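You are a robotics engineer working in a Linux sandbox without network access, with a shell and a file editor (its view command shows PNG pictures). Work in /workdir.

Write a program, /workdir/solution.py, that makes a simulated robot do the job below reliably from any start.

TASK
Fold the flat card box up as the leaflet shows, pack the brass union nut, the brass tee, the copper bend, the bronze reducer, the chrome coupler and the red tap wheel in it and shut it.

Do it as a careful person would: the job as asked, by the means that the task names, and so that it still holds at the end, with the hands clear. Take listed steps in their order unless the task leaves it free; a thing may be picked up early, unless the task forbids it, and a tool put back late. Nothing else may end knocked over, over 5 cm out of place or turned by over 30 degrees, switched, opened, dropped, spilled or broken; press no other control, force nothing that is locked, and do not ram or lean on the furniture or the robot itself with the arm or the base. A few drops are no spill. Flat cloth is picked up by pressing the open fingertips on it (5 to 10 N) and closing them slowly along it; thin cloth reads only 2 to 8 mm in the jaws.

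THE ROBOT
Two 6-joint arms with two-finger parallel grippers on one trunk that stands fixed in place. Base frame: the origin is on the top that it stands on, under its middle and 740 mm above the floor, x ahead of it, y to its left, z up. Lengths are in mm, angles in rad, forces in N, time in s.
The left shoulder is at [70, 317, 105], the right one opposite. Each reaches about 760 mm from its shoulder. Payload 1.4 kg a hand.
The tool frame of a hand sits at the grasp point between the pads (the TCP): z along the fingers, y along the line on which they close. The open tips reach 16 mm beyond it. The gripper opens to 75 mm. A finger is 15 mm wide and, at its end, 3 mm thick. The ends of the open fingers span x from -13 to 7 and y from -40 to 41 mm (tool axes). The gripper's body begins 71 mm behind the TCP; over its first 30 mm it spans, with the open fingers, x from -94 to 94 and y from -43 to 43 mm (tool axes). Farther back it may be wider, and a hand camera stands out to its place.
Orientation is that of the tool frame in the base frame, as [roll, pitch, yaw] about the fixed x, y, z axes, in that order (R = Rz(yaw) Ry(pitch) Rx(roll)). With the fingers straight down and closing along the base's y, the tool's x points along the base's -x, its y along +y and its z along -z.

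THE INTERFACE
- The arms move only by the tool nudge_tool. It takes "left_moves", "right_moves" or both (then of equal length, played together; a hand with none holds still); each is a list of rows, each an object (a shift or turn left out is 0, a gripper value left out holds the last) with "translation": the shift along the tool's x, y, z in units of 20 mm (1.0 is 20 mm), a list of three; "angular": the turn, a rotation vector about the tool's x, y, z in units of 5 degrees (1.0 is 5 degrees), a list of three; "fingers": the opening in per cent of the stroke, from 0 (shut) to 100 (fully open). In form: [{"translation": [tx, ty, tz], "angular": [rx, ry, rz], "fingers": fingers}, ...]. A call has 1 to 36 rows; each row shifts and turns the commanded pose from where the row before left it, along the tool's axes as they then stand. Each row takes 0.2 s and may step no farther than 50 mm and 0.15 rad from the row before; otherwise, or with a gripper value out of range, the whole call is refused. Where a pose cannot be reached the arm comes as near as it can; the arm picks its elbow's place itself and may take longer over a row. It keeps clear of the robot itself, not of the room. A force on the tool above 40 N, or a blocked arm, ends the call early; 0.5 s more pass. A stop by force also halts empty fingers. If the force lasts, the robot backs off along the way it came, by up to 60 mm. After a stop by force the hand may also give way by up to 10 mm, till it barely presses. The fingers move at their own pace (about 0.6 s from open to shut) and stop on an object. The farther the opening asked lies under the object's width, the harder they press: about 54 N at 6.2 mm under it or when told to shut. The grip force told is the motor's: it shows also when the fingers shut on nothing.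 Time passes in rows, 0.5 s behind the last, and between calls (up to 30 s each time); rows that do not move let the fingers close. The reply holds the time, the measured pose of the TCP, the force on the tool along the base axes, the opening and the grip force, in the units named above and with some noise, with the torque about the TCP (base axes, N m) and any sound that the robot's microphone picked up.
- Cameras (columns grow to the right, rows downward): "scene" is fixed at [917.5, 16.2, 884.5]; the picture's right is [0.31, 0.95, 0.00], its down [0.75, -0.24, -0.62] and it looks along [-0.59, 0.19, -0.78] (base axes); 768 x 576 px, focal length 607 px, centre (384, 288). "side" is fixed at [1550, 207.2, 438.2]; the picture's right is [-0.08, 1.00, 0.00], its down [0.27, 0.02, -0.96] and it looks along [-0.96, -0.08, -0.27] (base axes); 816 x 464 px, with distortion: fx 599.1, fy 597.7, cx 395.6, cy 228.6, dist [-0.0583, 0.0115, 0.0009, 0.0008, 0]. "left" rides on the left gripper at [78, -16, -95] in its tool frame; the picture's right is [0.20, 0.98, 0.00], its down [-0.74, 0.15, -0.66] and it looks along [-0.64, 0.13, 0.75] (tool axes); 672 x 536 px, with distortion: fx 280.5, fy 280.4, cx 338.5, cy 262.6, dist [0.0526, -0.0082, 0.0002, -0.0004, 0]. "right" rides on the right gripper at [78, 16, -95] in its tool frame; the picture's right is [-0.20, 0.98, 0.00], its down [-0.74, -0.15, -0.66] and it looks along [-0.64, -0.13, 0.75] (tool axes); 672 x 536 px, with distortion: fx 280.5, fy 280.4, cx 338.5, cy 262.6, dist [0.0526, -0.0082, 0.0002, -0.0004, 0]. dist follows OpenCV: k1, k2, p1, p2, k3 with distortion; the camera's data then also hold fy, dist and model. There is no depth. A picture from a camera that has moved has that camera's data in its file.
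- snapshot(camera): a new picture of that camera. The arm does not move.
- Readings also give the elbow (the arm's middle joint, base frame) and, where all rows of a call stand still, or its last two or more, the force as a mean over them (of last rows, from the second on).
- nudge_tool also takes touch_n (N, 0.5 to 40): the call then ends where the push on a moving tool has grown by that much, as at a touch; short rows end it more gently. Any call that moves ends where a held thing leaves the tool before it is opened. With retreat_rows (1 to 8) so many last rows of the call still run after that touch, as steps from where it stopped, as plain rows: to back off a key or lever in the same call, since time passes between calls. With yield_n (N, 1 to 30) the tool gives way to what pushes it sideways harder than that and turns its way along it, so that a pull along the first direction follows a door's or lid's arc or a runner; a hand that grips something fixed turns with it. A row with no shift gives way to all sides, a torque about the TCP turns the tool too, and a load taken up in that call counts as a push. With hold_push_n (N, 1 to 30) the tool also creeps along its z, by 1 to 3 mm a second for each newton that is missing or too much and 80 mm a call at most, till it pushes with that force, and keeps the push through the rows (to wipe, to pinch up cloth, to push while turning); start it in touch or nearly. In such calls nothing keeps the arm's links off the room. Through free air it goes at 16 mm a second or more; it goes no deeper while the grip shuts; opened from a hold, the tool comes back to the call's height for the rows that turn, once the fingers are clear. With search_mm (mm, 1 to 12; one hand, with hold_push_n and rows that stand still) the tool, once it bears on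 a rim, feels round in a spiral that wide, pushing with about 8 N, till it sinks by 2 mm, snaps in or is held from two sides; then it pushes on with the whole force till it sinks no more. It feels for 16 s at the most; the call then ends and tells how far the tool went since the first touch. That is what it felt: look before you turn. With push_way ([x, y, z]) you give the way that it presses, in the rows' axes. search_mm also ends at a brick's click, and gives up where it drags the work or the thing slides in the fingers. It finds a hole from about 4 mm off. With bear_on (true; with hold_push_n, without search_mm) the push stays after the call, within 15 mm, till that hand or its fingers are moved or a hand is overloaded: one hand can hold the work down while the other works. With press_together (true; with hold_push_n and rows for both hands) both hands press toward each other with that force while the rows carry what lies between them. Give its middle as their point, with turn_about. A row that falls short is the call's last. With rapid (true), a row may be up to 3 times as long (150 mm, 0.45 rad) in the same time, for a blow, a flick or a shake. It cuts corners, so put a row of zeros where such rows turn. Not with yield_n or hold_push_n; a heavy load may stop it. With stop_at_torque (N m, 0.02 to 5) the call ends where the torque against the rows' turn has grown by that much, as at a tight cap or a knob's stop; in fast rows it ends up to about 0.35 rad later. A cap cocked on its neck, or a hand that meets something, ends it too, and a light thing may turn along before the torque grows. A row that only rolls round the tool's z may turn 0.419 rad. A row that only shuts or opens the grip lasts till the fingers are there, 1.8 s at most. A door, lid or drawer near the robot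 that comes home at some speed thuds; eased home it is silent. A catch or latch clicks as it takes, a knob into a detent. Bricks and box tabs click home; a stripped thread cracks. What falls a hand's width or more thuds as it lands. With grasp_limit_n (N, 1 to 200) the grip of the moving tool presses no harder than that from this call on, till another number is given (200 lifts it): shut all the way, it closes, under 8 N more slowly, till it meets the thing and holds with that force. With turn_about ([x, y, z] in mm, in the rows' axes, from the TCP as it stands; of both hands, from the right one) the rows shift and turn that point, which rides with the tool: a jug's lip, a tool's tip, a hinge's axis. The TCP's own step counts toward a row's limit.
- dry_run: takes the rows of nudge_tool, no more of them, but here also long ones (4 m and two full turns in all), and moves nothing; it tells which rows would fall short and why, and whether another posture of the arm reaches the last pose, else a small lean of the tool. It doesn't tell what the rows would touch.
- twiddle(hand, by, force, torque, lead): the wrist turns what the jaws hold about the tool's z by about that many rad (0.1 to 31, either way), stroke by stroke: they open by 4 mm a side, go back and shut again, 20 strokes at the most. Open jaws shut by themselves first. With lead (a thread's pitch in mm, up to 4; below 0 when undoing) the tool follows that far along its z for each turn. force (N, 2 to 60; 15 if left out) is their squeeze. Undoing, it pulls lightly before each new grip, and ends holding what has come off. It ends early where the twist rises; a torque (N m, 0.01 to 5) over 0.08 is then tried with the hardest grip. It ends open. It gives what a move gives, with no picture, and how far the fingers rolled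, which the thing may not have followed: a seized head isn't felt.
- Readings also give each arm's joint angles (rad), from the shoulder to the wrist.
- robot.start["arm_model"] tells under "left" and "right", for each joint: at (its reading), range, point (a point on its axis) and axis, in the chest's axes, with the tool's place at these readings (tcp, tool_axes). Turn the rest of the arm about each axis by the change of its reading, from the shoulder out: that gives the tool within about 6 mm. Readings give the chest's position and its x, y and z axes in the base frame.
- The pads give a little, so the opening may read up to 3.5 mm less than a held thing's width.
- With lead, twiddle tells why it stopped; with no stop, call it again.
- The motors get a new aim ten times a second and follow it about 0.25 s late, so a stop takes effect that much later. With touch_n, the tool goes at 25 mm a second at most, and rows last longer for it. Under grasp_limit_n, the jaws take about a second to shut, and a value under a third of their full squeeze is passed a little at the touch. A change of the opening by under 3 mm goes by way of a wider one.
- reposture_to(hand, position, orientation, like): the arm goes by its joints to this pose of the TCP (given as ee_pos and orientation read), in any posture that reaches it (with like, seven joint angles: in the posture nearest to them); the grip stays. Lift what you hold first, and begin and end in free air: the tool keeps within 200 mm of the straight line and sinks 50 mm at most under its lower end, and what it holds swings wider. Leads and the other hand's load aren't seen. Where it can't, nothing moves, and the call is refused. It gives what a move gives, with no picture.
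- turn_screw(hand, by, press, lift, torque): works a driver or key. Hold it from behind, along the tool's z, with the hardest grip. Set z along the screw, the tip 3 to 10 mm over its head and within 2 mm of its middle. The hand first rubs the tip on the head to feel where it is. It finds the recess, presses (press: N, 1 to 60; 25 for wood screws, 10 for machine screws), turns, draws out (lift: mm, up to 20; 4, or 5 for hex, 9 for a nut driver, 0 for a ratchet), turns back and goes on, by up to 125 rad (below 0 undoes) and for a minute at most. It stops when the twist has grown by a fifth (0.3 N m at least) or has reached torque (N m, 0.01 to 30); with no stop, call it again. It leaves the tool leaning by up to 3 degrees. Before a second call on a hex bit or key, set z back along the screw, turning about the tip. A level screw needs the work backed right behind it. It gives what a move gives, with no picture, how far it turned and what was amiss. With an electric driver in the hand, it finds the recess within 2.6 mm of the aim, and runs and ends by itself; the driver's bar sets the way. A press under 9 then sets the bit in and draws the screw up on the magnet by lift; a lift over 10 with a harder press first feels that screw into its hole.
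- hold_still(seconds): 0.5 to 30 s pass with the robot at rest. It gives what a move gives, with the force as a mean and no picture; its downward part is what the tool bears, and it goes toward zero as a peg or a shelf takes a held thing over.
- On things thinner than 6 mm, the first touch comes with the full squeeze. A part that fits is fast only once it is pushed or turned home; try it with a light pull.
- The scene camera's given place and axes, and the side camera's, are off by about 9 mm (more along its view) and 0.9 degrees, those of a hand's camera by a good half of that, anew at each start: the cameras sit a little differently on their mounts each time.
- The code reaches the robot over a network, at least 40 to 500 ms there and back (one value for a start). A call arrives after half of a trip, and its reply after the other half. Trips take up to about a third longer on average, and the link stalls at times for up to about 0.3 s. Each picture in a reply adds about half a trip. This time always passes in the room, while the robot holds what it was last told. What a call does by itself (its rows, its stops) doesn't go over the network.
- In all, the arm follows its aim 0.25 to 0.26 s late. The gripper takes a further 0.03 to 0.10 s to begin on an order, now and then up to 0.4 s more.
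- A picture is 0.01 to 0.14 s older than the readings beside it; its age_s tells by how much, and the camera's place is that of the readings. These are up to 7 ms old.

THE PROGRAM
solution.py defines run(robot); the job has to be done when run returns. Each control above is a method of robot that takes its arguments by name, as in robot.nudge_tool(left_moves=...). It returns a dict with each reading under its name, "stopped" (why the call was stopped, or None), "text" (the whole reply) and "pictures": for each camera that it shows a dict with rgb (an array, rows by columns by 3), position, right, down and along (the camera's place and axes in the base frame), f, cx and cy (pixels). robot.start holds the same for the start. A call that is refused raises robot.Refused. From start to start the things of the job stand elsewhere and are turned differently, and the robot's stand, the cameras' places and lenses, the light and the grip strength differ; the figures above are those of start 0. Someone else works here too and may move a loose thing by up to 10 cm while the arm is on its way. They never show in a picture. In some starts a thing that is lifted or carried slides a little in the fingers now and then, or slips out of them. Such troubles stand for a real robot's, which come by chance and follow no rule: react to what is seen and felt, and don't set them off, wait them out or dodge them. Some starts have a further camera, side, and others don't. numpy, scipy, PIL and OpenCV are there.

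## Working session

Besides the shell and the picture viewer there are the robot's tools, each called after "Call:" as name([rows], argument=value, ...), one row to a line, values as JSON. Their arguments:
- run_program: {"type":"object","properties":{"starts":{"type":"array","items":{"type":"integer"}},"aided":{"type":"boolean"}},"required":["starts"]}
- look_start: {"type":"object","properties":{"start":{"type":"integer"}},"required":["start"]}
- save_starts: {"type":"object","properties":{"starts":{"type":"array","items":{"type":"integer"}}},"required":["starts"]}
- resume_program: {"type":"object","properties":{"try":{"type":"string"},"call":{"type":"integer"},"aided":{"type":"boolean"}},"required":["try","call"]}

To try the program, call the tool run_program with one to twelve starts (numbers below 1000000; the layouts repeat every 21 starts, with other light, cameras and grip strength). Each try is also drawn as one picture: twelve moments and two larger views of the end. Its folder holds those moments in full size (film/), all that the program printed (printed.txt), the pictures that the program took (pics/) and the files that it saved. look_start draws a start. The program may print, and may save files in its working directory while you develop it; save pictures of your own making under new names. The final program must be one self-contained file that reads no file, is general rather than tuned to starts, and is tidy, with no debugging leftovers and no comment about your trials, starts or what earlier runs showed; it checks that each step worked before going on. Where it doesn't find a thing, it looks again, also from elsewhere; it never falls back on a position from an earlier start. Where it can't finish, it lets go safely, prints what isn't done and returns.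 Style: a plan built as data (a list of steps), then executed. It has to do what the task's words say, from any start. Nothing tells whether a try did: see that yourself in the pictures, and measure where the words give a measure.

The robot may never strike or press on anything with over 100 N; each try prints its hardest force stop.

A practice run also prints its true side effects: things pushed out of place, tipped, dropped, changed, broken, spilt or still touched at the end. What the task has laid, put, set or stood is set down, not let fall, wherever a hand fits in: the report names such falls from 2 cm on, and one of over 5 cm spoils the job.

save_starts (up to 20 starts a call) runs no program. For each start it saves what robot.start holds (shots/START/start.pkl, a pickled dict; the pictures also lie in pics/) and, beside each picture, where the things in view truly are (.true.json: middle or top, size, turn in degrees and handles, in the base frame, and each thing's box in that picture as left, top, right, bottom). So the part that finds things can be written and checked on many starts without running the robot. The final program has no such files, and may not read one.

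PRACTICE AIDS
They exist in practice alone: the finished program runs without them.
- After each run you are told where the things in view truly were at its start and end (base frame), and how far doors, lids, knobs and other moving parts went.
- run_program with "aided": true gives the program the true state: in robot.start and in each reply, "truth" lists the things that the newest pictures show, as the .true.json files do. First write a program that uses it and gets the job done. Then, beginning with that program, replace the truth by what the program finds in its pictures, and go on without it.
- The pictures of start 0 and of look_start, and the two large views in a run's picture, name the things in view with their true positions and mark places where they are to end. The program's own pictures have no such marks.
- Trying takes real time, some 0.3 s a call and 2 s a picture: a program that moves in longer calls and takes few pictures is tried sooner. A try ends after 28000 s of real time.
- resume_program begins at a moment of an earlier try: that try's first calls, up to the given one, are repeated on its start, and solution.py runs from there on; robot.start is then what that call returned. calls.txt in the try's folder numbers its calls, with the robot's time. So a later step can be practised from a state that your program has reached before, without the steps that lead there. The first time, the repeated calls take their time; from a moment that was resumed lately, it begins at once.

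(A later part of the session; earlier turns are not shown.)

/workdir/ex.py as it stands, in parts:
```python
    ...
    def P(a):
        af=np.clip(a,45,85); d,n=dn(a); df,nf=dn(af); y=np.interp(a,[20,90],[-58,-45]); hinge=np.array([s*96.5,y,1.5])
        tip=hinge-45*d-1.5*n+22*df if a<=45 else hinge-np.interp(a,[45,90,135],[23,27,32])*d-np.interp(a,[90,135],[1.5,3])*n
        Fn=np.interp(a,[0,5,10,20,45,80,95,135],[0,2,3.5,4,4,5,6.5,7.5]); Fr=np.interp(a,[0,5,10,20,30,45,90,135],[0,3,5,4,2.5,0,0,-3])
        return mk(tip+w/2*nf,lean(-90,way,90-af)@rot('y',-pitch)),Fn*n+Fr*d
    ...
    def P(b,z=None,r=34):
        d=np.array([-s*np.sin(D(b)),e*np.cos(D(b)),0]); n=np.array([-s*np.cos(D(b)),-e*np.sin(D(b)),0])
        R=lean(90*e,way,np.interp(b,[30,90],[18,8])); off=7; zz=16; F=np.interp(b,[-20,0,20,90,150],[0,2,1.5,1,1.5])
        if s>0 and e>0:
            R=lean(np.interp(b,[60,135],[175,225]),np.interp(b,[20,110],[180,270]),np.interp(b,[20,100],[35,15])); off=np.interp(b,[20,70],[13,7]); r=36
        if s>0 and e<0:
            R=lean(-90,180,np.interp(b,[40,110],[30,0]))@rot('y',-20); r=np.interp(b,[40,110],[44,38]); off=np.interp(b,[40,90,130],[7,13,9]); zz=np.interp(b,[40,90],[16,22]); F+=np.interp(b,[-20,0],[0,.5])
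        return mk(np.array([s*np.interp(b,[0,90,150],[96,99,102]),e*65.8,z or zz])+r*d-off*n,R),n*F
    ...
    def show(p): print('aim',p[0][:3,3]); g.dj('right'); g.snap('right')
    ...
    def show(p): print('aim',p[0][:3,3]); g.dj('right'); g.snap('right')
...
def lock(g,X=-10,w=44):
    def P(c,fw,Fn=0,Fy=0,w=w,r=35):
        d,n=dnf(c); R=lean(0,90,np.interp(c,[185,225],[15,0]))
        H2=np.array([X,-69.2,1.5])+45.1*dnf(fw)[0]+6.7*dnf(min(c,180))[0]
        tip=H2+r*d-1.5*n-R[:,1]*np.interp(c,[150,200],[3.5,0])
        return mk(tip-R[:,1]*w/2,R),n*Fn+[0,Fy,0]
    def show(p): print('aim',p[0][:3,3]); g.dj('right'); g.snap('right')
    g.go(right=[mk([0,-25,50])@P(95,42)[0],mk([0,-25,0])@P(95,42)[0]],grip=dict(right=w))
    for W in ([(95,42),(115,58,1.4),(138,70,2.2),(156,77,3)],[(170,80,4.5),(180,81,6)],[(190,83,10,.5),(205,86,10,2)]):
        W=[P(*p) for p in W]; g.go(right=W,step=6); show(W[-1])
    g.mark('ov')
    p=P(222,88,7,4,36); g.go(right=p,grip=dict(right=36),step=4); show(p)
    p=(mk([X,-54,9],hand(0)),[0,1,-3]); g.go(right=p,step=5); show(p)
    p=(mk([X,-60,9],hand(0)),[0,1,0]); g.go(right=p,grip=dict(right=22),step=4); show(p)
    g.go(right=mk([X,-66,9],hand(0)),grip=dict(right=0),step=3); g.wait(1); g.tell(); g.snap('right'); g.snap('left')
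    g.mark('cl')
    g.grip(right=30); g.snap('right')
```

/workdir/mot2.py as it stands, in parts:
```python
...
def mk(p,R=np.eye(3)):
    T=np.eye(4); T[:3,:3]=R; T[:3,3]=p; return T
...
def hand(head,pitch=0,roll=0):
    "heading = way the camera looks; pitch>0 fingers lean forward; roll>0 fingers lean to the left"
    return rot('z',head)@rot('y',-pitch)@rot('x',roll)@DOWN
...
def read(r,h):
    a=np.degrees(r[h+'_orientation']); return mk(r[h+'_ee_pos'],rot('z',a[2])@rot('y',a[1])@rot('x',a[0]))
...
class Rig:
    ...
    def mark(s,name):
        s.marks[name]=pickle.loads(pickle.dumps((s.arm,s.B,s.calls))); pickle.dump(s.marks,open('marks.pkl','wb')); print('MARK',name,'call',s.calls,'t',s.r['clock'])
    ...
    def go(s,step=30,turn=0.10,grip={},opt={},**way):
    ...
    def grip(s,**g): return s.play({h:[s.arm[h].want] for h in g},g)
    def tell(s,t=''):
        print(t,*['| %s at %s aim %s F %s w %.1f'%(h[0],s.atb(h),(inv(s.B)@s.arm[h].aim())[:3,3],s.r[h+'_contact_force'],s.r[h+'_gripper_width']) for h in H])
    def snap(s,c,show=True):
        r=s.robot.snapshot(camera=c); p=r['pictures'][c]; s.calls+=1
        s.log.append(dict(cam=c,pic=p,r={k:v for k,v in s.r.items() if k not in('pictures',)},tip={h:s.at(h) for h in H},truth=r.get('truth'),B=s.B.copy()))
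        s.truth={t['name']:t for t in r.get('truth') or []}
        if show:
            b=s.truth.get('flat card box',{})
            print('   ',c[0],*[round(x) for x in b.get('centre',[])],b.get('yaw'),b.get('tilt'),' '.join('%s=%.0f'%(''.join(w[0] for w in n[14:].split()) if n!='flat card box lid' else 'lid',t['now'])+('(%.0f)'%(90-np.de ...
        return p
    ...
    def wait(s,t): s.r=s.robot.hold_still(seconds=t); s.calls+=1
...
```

View /workdir/v/a.png

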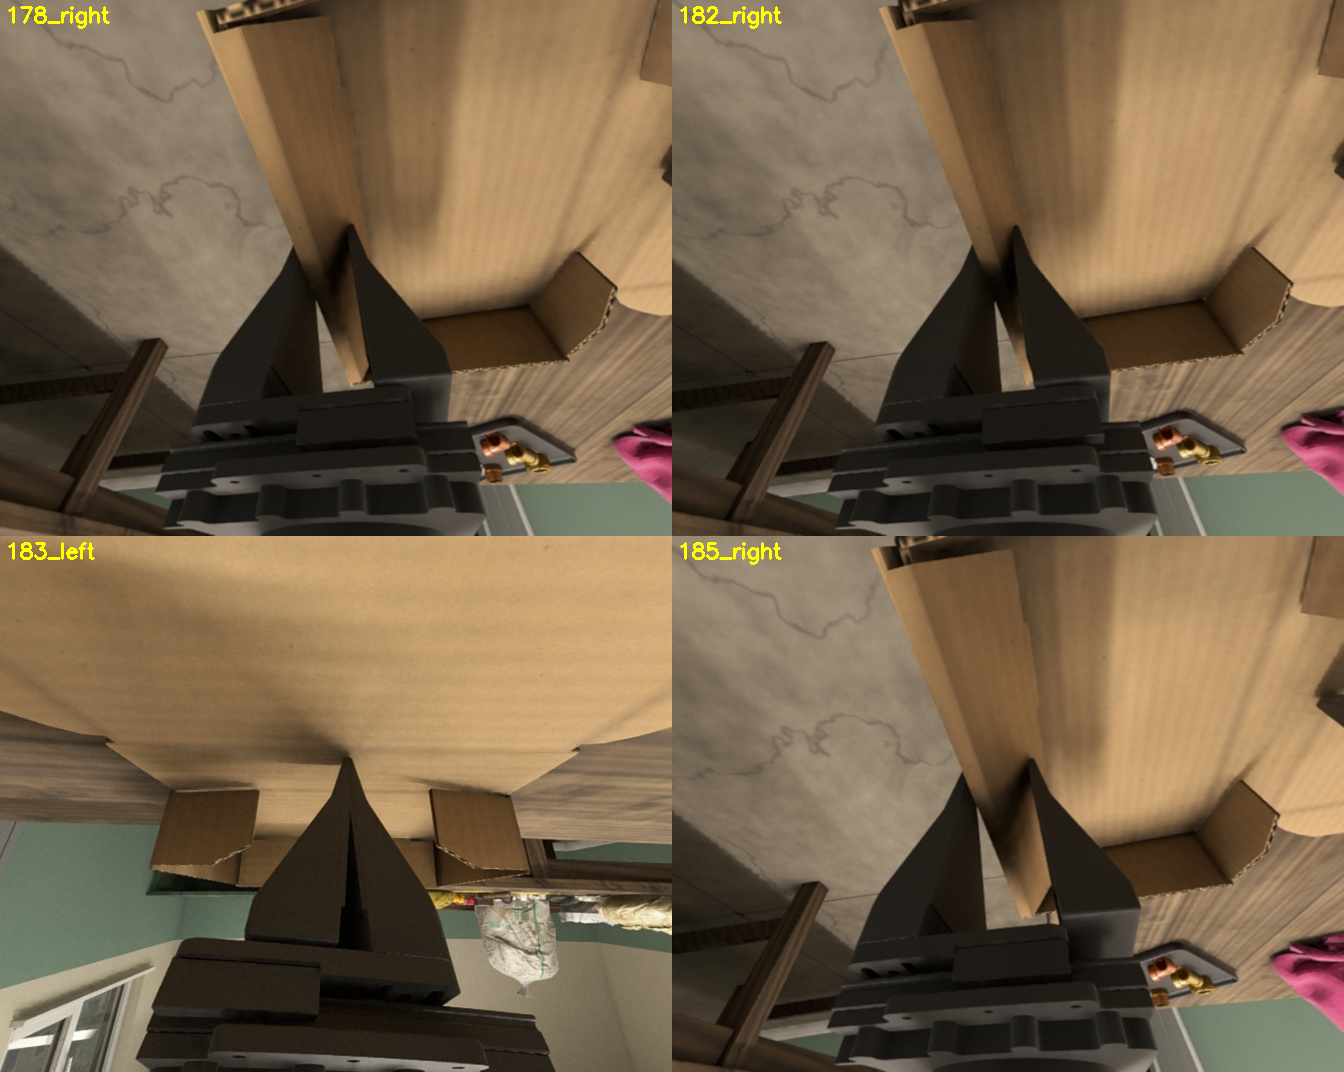

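```bash
cd /workdir
python3 - <<'E'
s=open('/workdir/ex.py').read()
a=s.index('    for W in ([(95,42)')
s=s[:a]+'''    for W in ([(95,42),(115,58,1.4),(138,70,2.2),(156,75,3,-.7)],[(170,75,4.5,-1.5),(180,75,6,-2)],[(190,76,10,-1),(205,78,11,0)]):
        W=[P(*p) for p in W]; g.go(right=W,step=6); show(W[-1])
    g.mark('ov')
    p=P(222,84,9,3,38); g.go(right=p,grip=dict(right=38),step=4); show(p)
    p=(mk([X,-54,7],hand(0)),[0,1,-3]); g.go(right=p,step=5); show(p)
    g.go(right=mk([X,-66,6],hand(0)),grip=dict(right=0),step=3); g.wait(1); g.tell(); g.snap('right')
    g.mark('cl')
    g.go(right=mk([X,-62,6],hand(0)),grip=dict(right=26)); g.wait(.5); g.tell(); g.snap('right')
    g.go(right=mk([X,-66,6],hand(0)),grip=dict(right=0),step=3); g.wait(1); g.tell(); g.snap('right')
    g.grip(right=40); g.snap('right')
    g.mark('lk')
'''
open('/workdir/ex.py','w').write(s)
E
```

```text
(no output)
```

Call:
resume_program(try="027_start0", call=126, aided=true)

```text
start 0: the program ran to its end; ended at 267 s after 23 calls; force stops 0; side effects: carton inner is still touched; carton back is still touched; picture: runs/029_start0/film.png
truly, at the start (base frame, mm): flat card box middle [255.0, 144.0, 2.0], turned 40.0 degrees; brass union nut middle [527.0, 415.0, 12.0], turned -96.0 degrees; flat card box inside top [254.0, 145.0, 3.0], turned 40.0 degrees; brass tee middle [520.0, 353.0, 14.0], turned -96.0 degrees; copper bend middle [514.0, 283.0, 13.0], turned -96.0 degrees; bronze reducer middle [597.0, 408.0, 14.0], turned -96.0 degrees; chrome coupler middle [591.0, 346.0, 14.0], turned -96.0 degrees; red tap wheel middle [585.0, 284.0, 13.0], turned -96.0 degrees; pink t-shirt middle [361.0, 523.0, 35.0], its own corners (two of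 the hem, then the upper outer ends) [[415.0, 462.0, 2.0], [349.0, 503.0, 1.0], [419.0, 604.0, 1.0], [353.0, 428.0, 3.0]], the middle of its top edge [334.0, 625.0, 2.0], 17% lying open; flat card box right lid wing middle [223.0, 353.0, 2.0], turned to 0.0 degrees (shut 90.0, open 0.0); flat card box lid flap middle [89.0, 344.0, 2.0], turned to 0.0 degrees (shut 90.0, open 0.0); flat card box lid middle [141.0, 281.0, 2.0], turned to -0.0 degrees (shut 90.0, open 0.0); flat card box right back ear middle [289.0, 290.0, 2.0], turned to 0.0 degrees (shut 90.0, open 0.0); flat card box inner wall middle [346.0, 34.0, 2.0], turned to 0.0 degrees (shut 90.0, open 0.0); flat card box back wall middle [197.0, 214.0, 2.0], turned to -0.0 degrees (shut 90.0, open 0.0); flat card box left front ear middle [224.0, -5.0, 2.0], turned to -0.0 degrees (shut 90.0, open 0.0)
truly, at the end (base frame, mm): flat card box middle [333.0, -42.0, 2.0], turned 50.0 degrees; brass union nut middle [527.0, 415.0, 12.0], turned -96.0 degrees; flat card box inside top [331.0, -41.0, 3.0], turned 50.0 degrees; brass tee middle [520.0, 353.0, 14.0], turned -96.0 degrees; copper bend middle [514.0, 283.0, 13.0], turned -96.0 degrees; bronze reducer middle [597.0, 408.0, 14.0], turned -96.0 degrees; chrome coupler middle [591.0, 346.0, 14.0], turned -96.0 degrees; red tap wheel middle [585.0, 284.0, 13.0], turned -96.0 degrees; flat card box wall top middle [385.0, -86.0, 48.0], turned to 68.2 degrees (shut 90.0, open 0.0); flat card box front wall middle [386.0, -87.0, 24.0], turned to 87.1 degrees (shut 90.0, open 0.0); flat card box inner wall middle [373.0, -76.0, 31.0], turned to 81.4 degrees (shut 90.0, open 0.0); flat card box back wall middle [262.0, 17.0, 1.0], turned to -0.1 degrees (shut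 90.0, open 0.0); flat card box left front ear middle [339.0, -137.0, 25.0], turned to 89.3 degrees (shut 90.0, open 0.0); flat card box lid middle [196.0, 73.0, 2.0], turned to 0.8 degrees (shut 90.0, open 0.0); flat card box right back ear middle [324.0, 61.0, 25.0], turned to 73.0 degrees (shut 90.0, open 0.0); flat card box right front ear middle [427.0, -32.0, 25.0], turned to 89.3 degrees (shut 90.0, open 0.0)
truly, parts that move: flat card box right lid wing turns from 90 (shut) to 0 (open) degrees: 0 at the start, 0 to 0 on the way, 0 at the end; flat card box lid flap turns from 90 (shut) to 0 (open) degrees: 0 at the start, 0 to 0 on the way, 0 at the end; flat card box lid turns from 90 (shut) to 0 (open) degrees: -0 at the start, -0 to 1.4 on the way, 0.8 at the end; flat card box right back ear turns from 90 (shut) to 0 (open) degrees: 0 at the start, 0 to 73.1 on the way, 73 at the end; flat card box inner wall turns from 90 (shut) to 0 (open) degrees: 0 at the start, 0 to 109.4 on the way, 81.4 at the end; flat card box back wall turns from 90 (shut) to 0 (open) degrees: -0 at the start, -1.9 to -0 on the way, -0.1 at the end; flat card box left front ear turns from 90 (shut) to 0 (open) degrees: -0 at the start, -0 to 99.3 on the way, 89.3 at the end; flat card box wall top turns from 90 (shut) to 0 (open) degrees: 52.4 at the start, 52.4 to 95.3 on the way, 68.2 at the end
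ik short by 0.1, tilt 12
ik short by 0.1, tilt 4
aim [-10.  -67.6  56.9]
   r Fj [-0.1  0.2 -4.5] told [-2.2  2.3 -2.9] at [-11.  -65.5  57.3]
    r 333 -42 2 50.0 0 iw=4 wt=72 fw=79 lfe=97(77) rbe=73 lbe=79
aim [-10.  -61.8  40.5]
   r Fj [-0.  -1.8 -7.2] told [-1.   2.  -5.6] at [-11.3 -62.4  40.1]
    r 333 -42 2 50.0 0 wt=95 iw=8 fw=79 lfe=99(90) rbe=73 lbe=79
aim [-10.  -61.3  29.3]
   r Fj [ -0.3  -4.7 -15.1] told [ -1.7  -0.1 -14.9] at [-11.3 -64.9  40.1]
    r 333 -42 1 50.0 0 wt=93 iw=14 fw=79 lfe=99(89) rbe=73 lbe=79
MARK ov call 133 t 249.4
aim [-10.  -59.2  23.7]
   r Fj [  0.3  -4.2 -13.4] told [ -1.   -1.6 -14.4] at [-12.1 -60.5  41.1]
    r 333 -42 1 50.0 0 wt=91 iw=18 fw=80 lfe=98(89) rbe=73 lbe=79
aim [-10. -54.   7.]
   r Fj [  0.5  -0.2 -18.9] told [  0.2   3.2 -19.9] at [-11.5 -56.4  38.5]
    r 333 -42 1 50.0 0 wt=87 iw=26 fw=81 lfe=98(88) rbe=73 lbe=79
 | l at [  3.2 105.8   2.6] aim [-0.1 95.   3. ] F [-1.5, 1.2, 12.9] w 0.0 | r at [-12.5 -65.5  37.3] aim [-10.1 -66.    6. ] F [-3.2, -1.3, 12.8] w 11.0
    r 333 -42 1 50.0 0 wt=92 iw=68 fw=89 lfe=90(89) rbe=73 lbe=79
MARK cl call 140 t 257.4
 | l at [  3.2 105.8   2.6] aim [-0.1 95.   3. ] F [-1.3, 0.9, 12.9] w 0.0 | r at [-11.7 -57.1  20.7] aim [-10.1 -62.    6. ] F [-0.6, -0.1, 4.9] w 26.6
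    r 333 -42 2 50.0 0 iw=60 wt=88 fw=88 lfe=89(89) rbe=73 rfe=89(89)
 | l at [  3.  105.2   3.2] aim [-0.1 95.   3. ] F [-1.7, 0.3, 14.8] w 0.0 | r at [-11.1 -65.5  19.7] aim [-10.1 -66.    6. ] F [-4.8, -1.8, 4.5] w 8.4
    r 333 -42 2 50.0 1 iw=109 wt=71 fw=90 bw=-2 lfe=90(88) lid=1 rbe=73 rfe=90(88)
    r 333 -42 2 50.0 0 wt=68 fw=87 iw=81 lfe=89(88) rbe=73 rfe=89(88)
MARK lk call 148 t 266.0
    s 333 -42 2 50.0 0 wt=68 fw=87 iw=81 lfe=89(88) rbe=73 rfe=89(88)
```

```bash
cd /workdir
python3 - <<'E'
s=open('/workdir/ex.py').read()
a=s.index('    for W in ([(95,42)')
s=s[:a]+'''    for W in ([(95,42),(115,58,1.4),(138,70,2.2),(156,75,3,-.7),(170,76,4.5,-1.2),(180,78,6,-1.5)],[(190,82,10,0),(205,85,12,1.5)]):
        W=[P(*p) for p in W]; g.go(right=W,step=6); show(W[-1])
    p=(mk([X,-52,8],hand(0)),[0,0,-10]); g.go(right=p,grip=dict(right=37),step=5); g.wait(.5); show(p)
    p=(mk([X,-56,7],hand(0)),[0,0,-7]); g.go(right=p,grip=dict(right=29),step=3); g.wait(.5); show(p)
    g.mark('ov')
    g.go(right=mk([X,-65,7],hand(0)),grip=dict(right=0),step=3,opt=dict(grasp_limit_n=14)); g.wait(1); g.tell(); g.snap('right')
    g.go(right=mk([X,-65.5,7],hand(0)),grip=dict(right=0),step=3,opt=dict(grasp_limit_n=25)); g.wait(1); g.tell(); g.snap('right')
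    g.mark('cl')
    g.go(right=mk([X,-65.5,7],hand(0)),grip=dict(right=0),step=3,opt=dict(grasp_limit_n=8)); g.wait(1); g.tell(); g.snap('right')
    g.go(right=mk([X,-65.5,7],hand(0)),grip=dict(right=24),opt=dict(grasp_limit_n=200)); g.wait(1); g.snap('right')
    g.mark('lk')
'''
open('/workdir/ex.py','w').write(s)
E
```

```text
(no output)
```

Call:
resume_program(try="027_start0", call=126, aided=true)

```text
start 0: the program ran to its end; ended at 271 s after 24 calls; force stops 0; side effects: carton front is still touched; carton inner is still touched; carton back is still touched; picture: runs/030_start0/film.png
truly, at the start (base frame, mm): flat card box middle [255.0, 144.0, 2.0], turned 40.0 degrees; brass union nut middle [527.0, 415.0, 12.0], turned -96.0 degrees; flat card box inside top [254.0, 145.0, 3.0], turned 40.0 degrees; brass tee middle [520.0, 353.0, 14.0], turned -96.0 degrees; copper bend middle [514.0, 283.0, 13.0], turned -96.0 degrees; bronze reducer middle [597.0, 408.0, 14.0], turned -96.0 degrees; chrome coupler middle [591.0, 346.0, 14.0], turned -96.0 degrees; red tap wheel middle [585.0, 284.0, 13.0], turned -96.0 degrees; pink t-shirt middle [361.0, 523.0, 35.0], its own corners (two of the hem, then the upper outer ends) [[415.0, 462.0, 2.0], [349.0, 503.0, 1.0], [419.0, 604.0, 1.0], [353.0, 428.0, 3.0]], the middle of its top edge [334.0, 625.0, 2.0], 17% lying open; flat card box right lid wing middle [223.0, 353.0, 2.0], turned to 0.0 degrees (shut 90.0, open 0.0); flat card box lid flap middle [89.0, 344.0, 2.0], turned to 0.0 degrees (shut 90.0, open 0.0); flat card box lid middle [141.0, 281.0, 2.0], turned to -0.0 degrees (shut 90.0, open 0.0); flat card box right back ear middle [289.0, 290.0, 2.0], turned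 to 0.0 degrees (shut 90.0, open 0.0); flat card box inner wall middle [346.0, 34.0, 2.0], turned to 0.0 degrees (shut 90.0, open 0.0); flat card box back wall middle [197.0, 214.0, 2.0], turned to -0.0 degrees (shut 90.0, open 0.0); flat card box left front ear middle [224.0, -5.0, 2.0], turned to -0.0 degrees (shut 90.0, open 0.0)
truly, at the end (base frame, mm): flat card box middle [333.0, -42.0, 2.0], turned 50.0 degrees; brass union nut middle [527.0, 415.0, 12.0], turned -96.0 degrees; flat card box inside top [331.0, -41.0, 3.0], turned 50.0 degrees; brass tee middle [520.0, 353.0, 14.0], turned -96.0 degrees; copper bend middle [514.0, 283.0, 13.0], turned -96.0 degrees; bronze reducer middle [597.0, 408.0, 14.0], turned -96.0 degrees; chrome coupler middle [591.0, 346.0, 14.0], turned -96.0 degrees; red tap wheel middle [585.0, 284.0, 13.0], turned -96.0 degrees; flat card box wall top middle [384.0, -85.0, 47.0], turned to 90.4 degrees (shut 90.0, open 0.0); flat card box inner wall middle [370.0, -74.0, 30.0], turned to 49.9 degrees (shut 90.0, open 0.0); flat card box back wall middle [262.0, 17.0, 1.0], turned to -0.1 degrees (shut 90.0, open 0.0); flat card box front wall middle [386.0, -87.0, 24.0], turned to 87.6 degrees (shut 90.0, open 0.0); flat card box left front ear middle [339.0, -137.0, 24.0], turned to 89.4 degrees (shut 90.0, open 0.0); flat card box lid middle [196.0, 73.0, 2.0], turned to 0.6 degrees (shut 90.0, open 0.0); flat card box right back ear middle [323.0, 61.0, 24.0], turned to 73.0 degrees (shut 90.0, open 0.0); flat card box left back ear middle [232.0, -51.0, 24.0], turned to 78.9 degrees (shut 90.0, open 0.0)
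truly, parts that move: flat card box right lid wing turns from 90 (shut) to 0 (open) degrees: 0 at the start, 0 to 0 on the way, 0 at the end; flat card box lid flap turns from 90 (shut) to 0 (open) degrees: 0 at the start, 0 to 0 on the way, 0 at the end; flat card box lid turns from 90 (shut) to 0 (open) degrees: -0 at the start, -0 to 0.7 on the way, 0.6 at the end; flat card box right back ear turns from 90 (shut) to 0 (open) degrees: 0 at the start, 0 to 73.1 on the way, 73 at the end; flat card box inner wall turns from 90 (shut) to 0 (open) degrees: 0 at the start, 0 to 62.2 on the way, 49.9 at the end; flat card box back wall turns from 90 (shut) to 0 (open) degrees: -0 at the start, -0.4 to -0 on the way, -0.1 at the end; flat card box left front ear turns from 90 (shut) to 0 (open) degrees: -0 at the start, -0 to 101.5 on the way, 89.4 at the end; flat card box wall top turns from 90 (shut) to 0 (open) degrees: 52.4 at the start, 52.4 to 96.4 on the way, 90.4 at the end
ik short by 0.1, tilt 12
ik short by 0.1, tilt 4
aim [-10.  -59.5  41.1]
   r Fj [-0.  -1.4 -7.3] told [ 1.8 -0.2 -3.9] at [-11.  -59.   41.2]
    r 333 -42 2 50.0 0 wt=91 iw=8 fw=82 lfe=102(89) rbe=73 lbe=79
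aim [-10.  -55.9  30.1]
   r Fj [ -0.1  -3.8 -14.9] told [ -1.    1.6 -14.7] at [-12.  -60.1  37.8]
    r 333 -42 1 50.0 0 wt=93 iw=14 fw=83 lfe=101(88) rbe=73 lbe=79
aim [-10. -52.   8.]
   r Fj [  0.7  -1.3 -22.2] told [ -0.5   2.6 -23.1] at [-11.4 -54.2  38.4]
    r 333 -42 1 50.0 0 wt=89 iw=21 fw=84 lfe=100(88) rbe=73 lbe=79
aim [-10. -56.   7.]
   r Fj [  0.6  -1.7 -21.2] told [  1.5   0.4 -19.5] at [-11.9 -57.3  36.1]
    r 333 -42 1 50.0 0 wt=81 iw=36 fw=84 lfe=98(88) rbe=73 lbe=79
MARK ov call 137 t 255.1
 | l at [  3.2 105.8   2.6] aim [-0.1 95.   3. ] F [0.4, 0.8, 13.1] w 0.0 | r at [-12.6 -60.2  36.4] aim [-10.1 -65.    7. ] F [-2.5, -0.5, 11.6] w 30.0
    r 333 -42 1 50.0 0 wt=80 iw=42 fw=84 lfe=96(88) rbe=73 lbe=79
 | l at [  3.2 105.8   2.6] aim [-0.1 95.   3. ] F [-0.2, 0.9, 12.1] w 0.0 | r at [-12.3 -63.7  28.2] aim [-10.1 -65.5   7. ] F [-0.2, -0.2, 10.5] w 15.6
    r 333 -42 1 50.0 0 wt=96 iw=62 fw=89 lfe=90(90) rbe=73 lbe=79
MARK cl call 143 t 263.1
 | l at [  3.2 105.8   2.6] aim [-0.1 95.   3. ] F [-0.4, 1.1, 12.8] w 0.0 | r at [-12.3 -63.7  28.2] aim [-10.1 -65.5   7. ] F [-0.8, 0.0, 9.5] w 16.0
    r 333 -42 1 50.0 0 wt=96 iw=62 fw=89 lfe=90(90) rbe=73 lbe=79
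    r 333 -42 2 50.0 0 wt=90 iw=50 fw=88 lfe=89(89) rbe=73 lbe=79
MARK lk call 149 t 270.2
    s 333 -42 2 50.0 0 wt=90 iw=50 fw=88 lfe=89(89) rbe=73 lbe=79
```

```bash
cd /workdir && wc -l *.py && ls runs | tail -5
```

```text
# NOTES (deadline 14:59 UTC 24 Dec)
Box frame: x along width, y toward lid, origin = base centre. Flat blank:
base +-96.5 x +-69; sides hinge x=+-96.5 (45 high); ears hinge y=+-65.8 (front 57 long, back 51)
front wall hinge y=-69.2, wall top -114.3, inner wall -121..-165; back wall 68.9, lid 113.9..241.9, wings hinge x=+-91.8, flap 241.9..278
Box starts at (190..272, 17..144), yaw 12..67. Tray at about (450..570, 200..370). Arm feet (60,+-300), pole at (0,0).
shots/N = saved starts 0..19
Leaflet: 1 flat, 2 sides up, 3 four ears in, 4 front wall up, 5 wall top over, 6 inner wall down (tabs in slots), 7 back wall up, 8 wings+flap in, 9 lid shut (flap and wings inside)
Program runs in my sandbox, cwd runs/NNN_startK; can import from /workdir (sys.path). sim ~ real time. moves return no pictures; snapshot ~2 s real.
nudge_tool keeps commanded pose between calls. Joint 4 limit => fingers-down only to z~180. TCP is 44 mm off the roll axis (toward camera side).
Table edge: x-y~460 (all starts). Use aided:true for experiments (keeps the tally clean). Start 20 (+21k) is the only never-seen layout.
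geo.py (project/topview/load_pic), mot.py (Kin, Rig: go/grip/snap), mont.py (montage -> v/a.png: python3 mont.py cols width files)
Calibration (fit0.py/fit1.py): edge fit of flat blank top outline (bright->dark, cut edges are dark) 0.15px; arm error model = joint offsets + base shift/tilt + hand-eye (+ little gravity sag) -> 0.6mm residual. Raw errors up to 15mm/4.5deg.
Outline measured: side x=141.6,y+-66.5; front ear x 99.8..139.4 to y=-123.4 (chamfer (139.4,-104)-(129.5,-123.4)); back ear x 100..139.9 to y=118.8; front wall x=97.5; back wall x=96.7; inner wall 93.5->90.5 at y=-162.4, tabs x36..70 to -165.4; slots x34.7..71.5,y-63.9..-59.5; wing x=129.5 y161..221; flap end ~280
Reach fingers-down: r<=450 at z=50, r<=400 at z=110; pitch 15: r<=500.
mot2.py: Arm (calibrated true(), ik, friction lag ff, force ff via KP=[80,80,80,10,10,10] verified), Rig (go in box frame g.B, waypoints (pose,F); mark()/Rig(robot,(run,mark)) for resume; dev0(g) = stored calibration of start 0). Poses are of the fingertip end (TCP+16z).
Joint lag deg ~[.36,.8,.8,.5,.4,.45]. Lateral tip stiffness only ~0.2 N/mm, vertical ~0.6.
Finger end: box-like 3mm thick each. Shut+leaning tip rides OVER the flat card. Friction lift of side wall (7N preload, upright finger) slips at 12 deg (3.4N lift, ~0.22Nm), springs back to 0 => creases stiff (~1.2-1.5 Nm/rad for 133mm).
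Table edge (start 0, measured): (x-y)/1.414=301.3. Table frame: u=(x+y)/1.414-254.6, v=301.3-(x-y)/1.414: left base (0,471), right base (-424,47), pole (-255,301), tray ~(325,150)
   35 boxm.py
   63 col.py
  139 ex.py
   64 fit0.py
   28 fit1.py
   27 geo.py
   12 mont.py
   87 mot.py
  164 mot2.py
    6 off.py
    5 solution.py
    5 t.py
  635 total
026_start0
027_start0
028_start0
029_start0
030_start0
```

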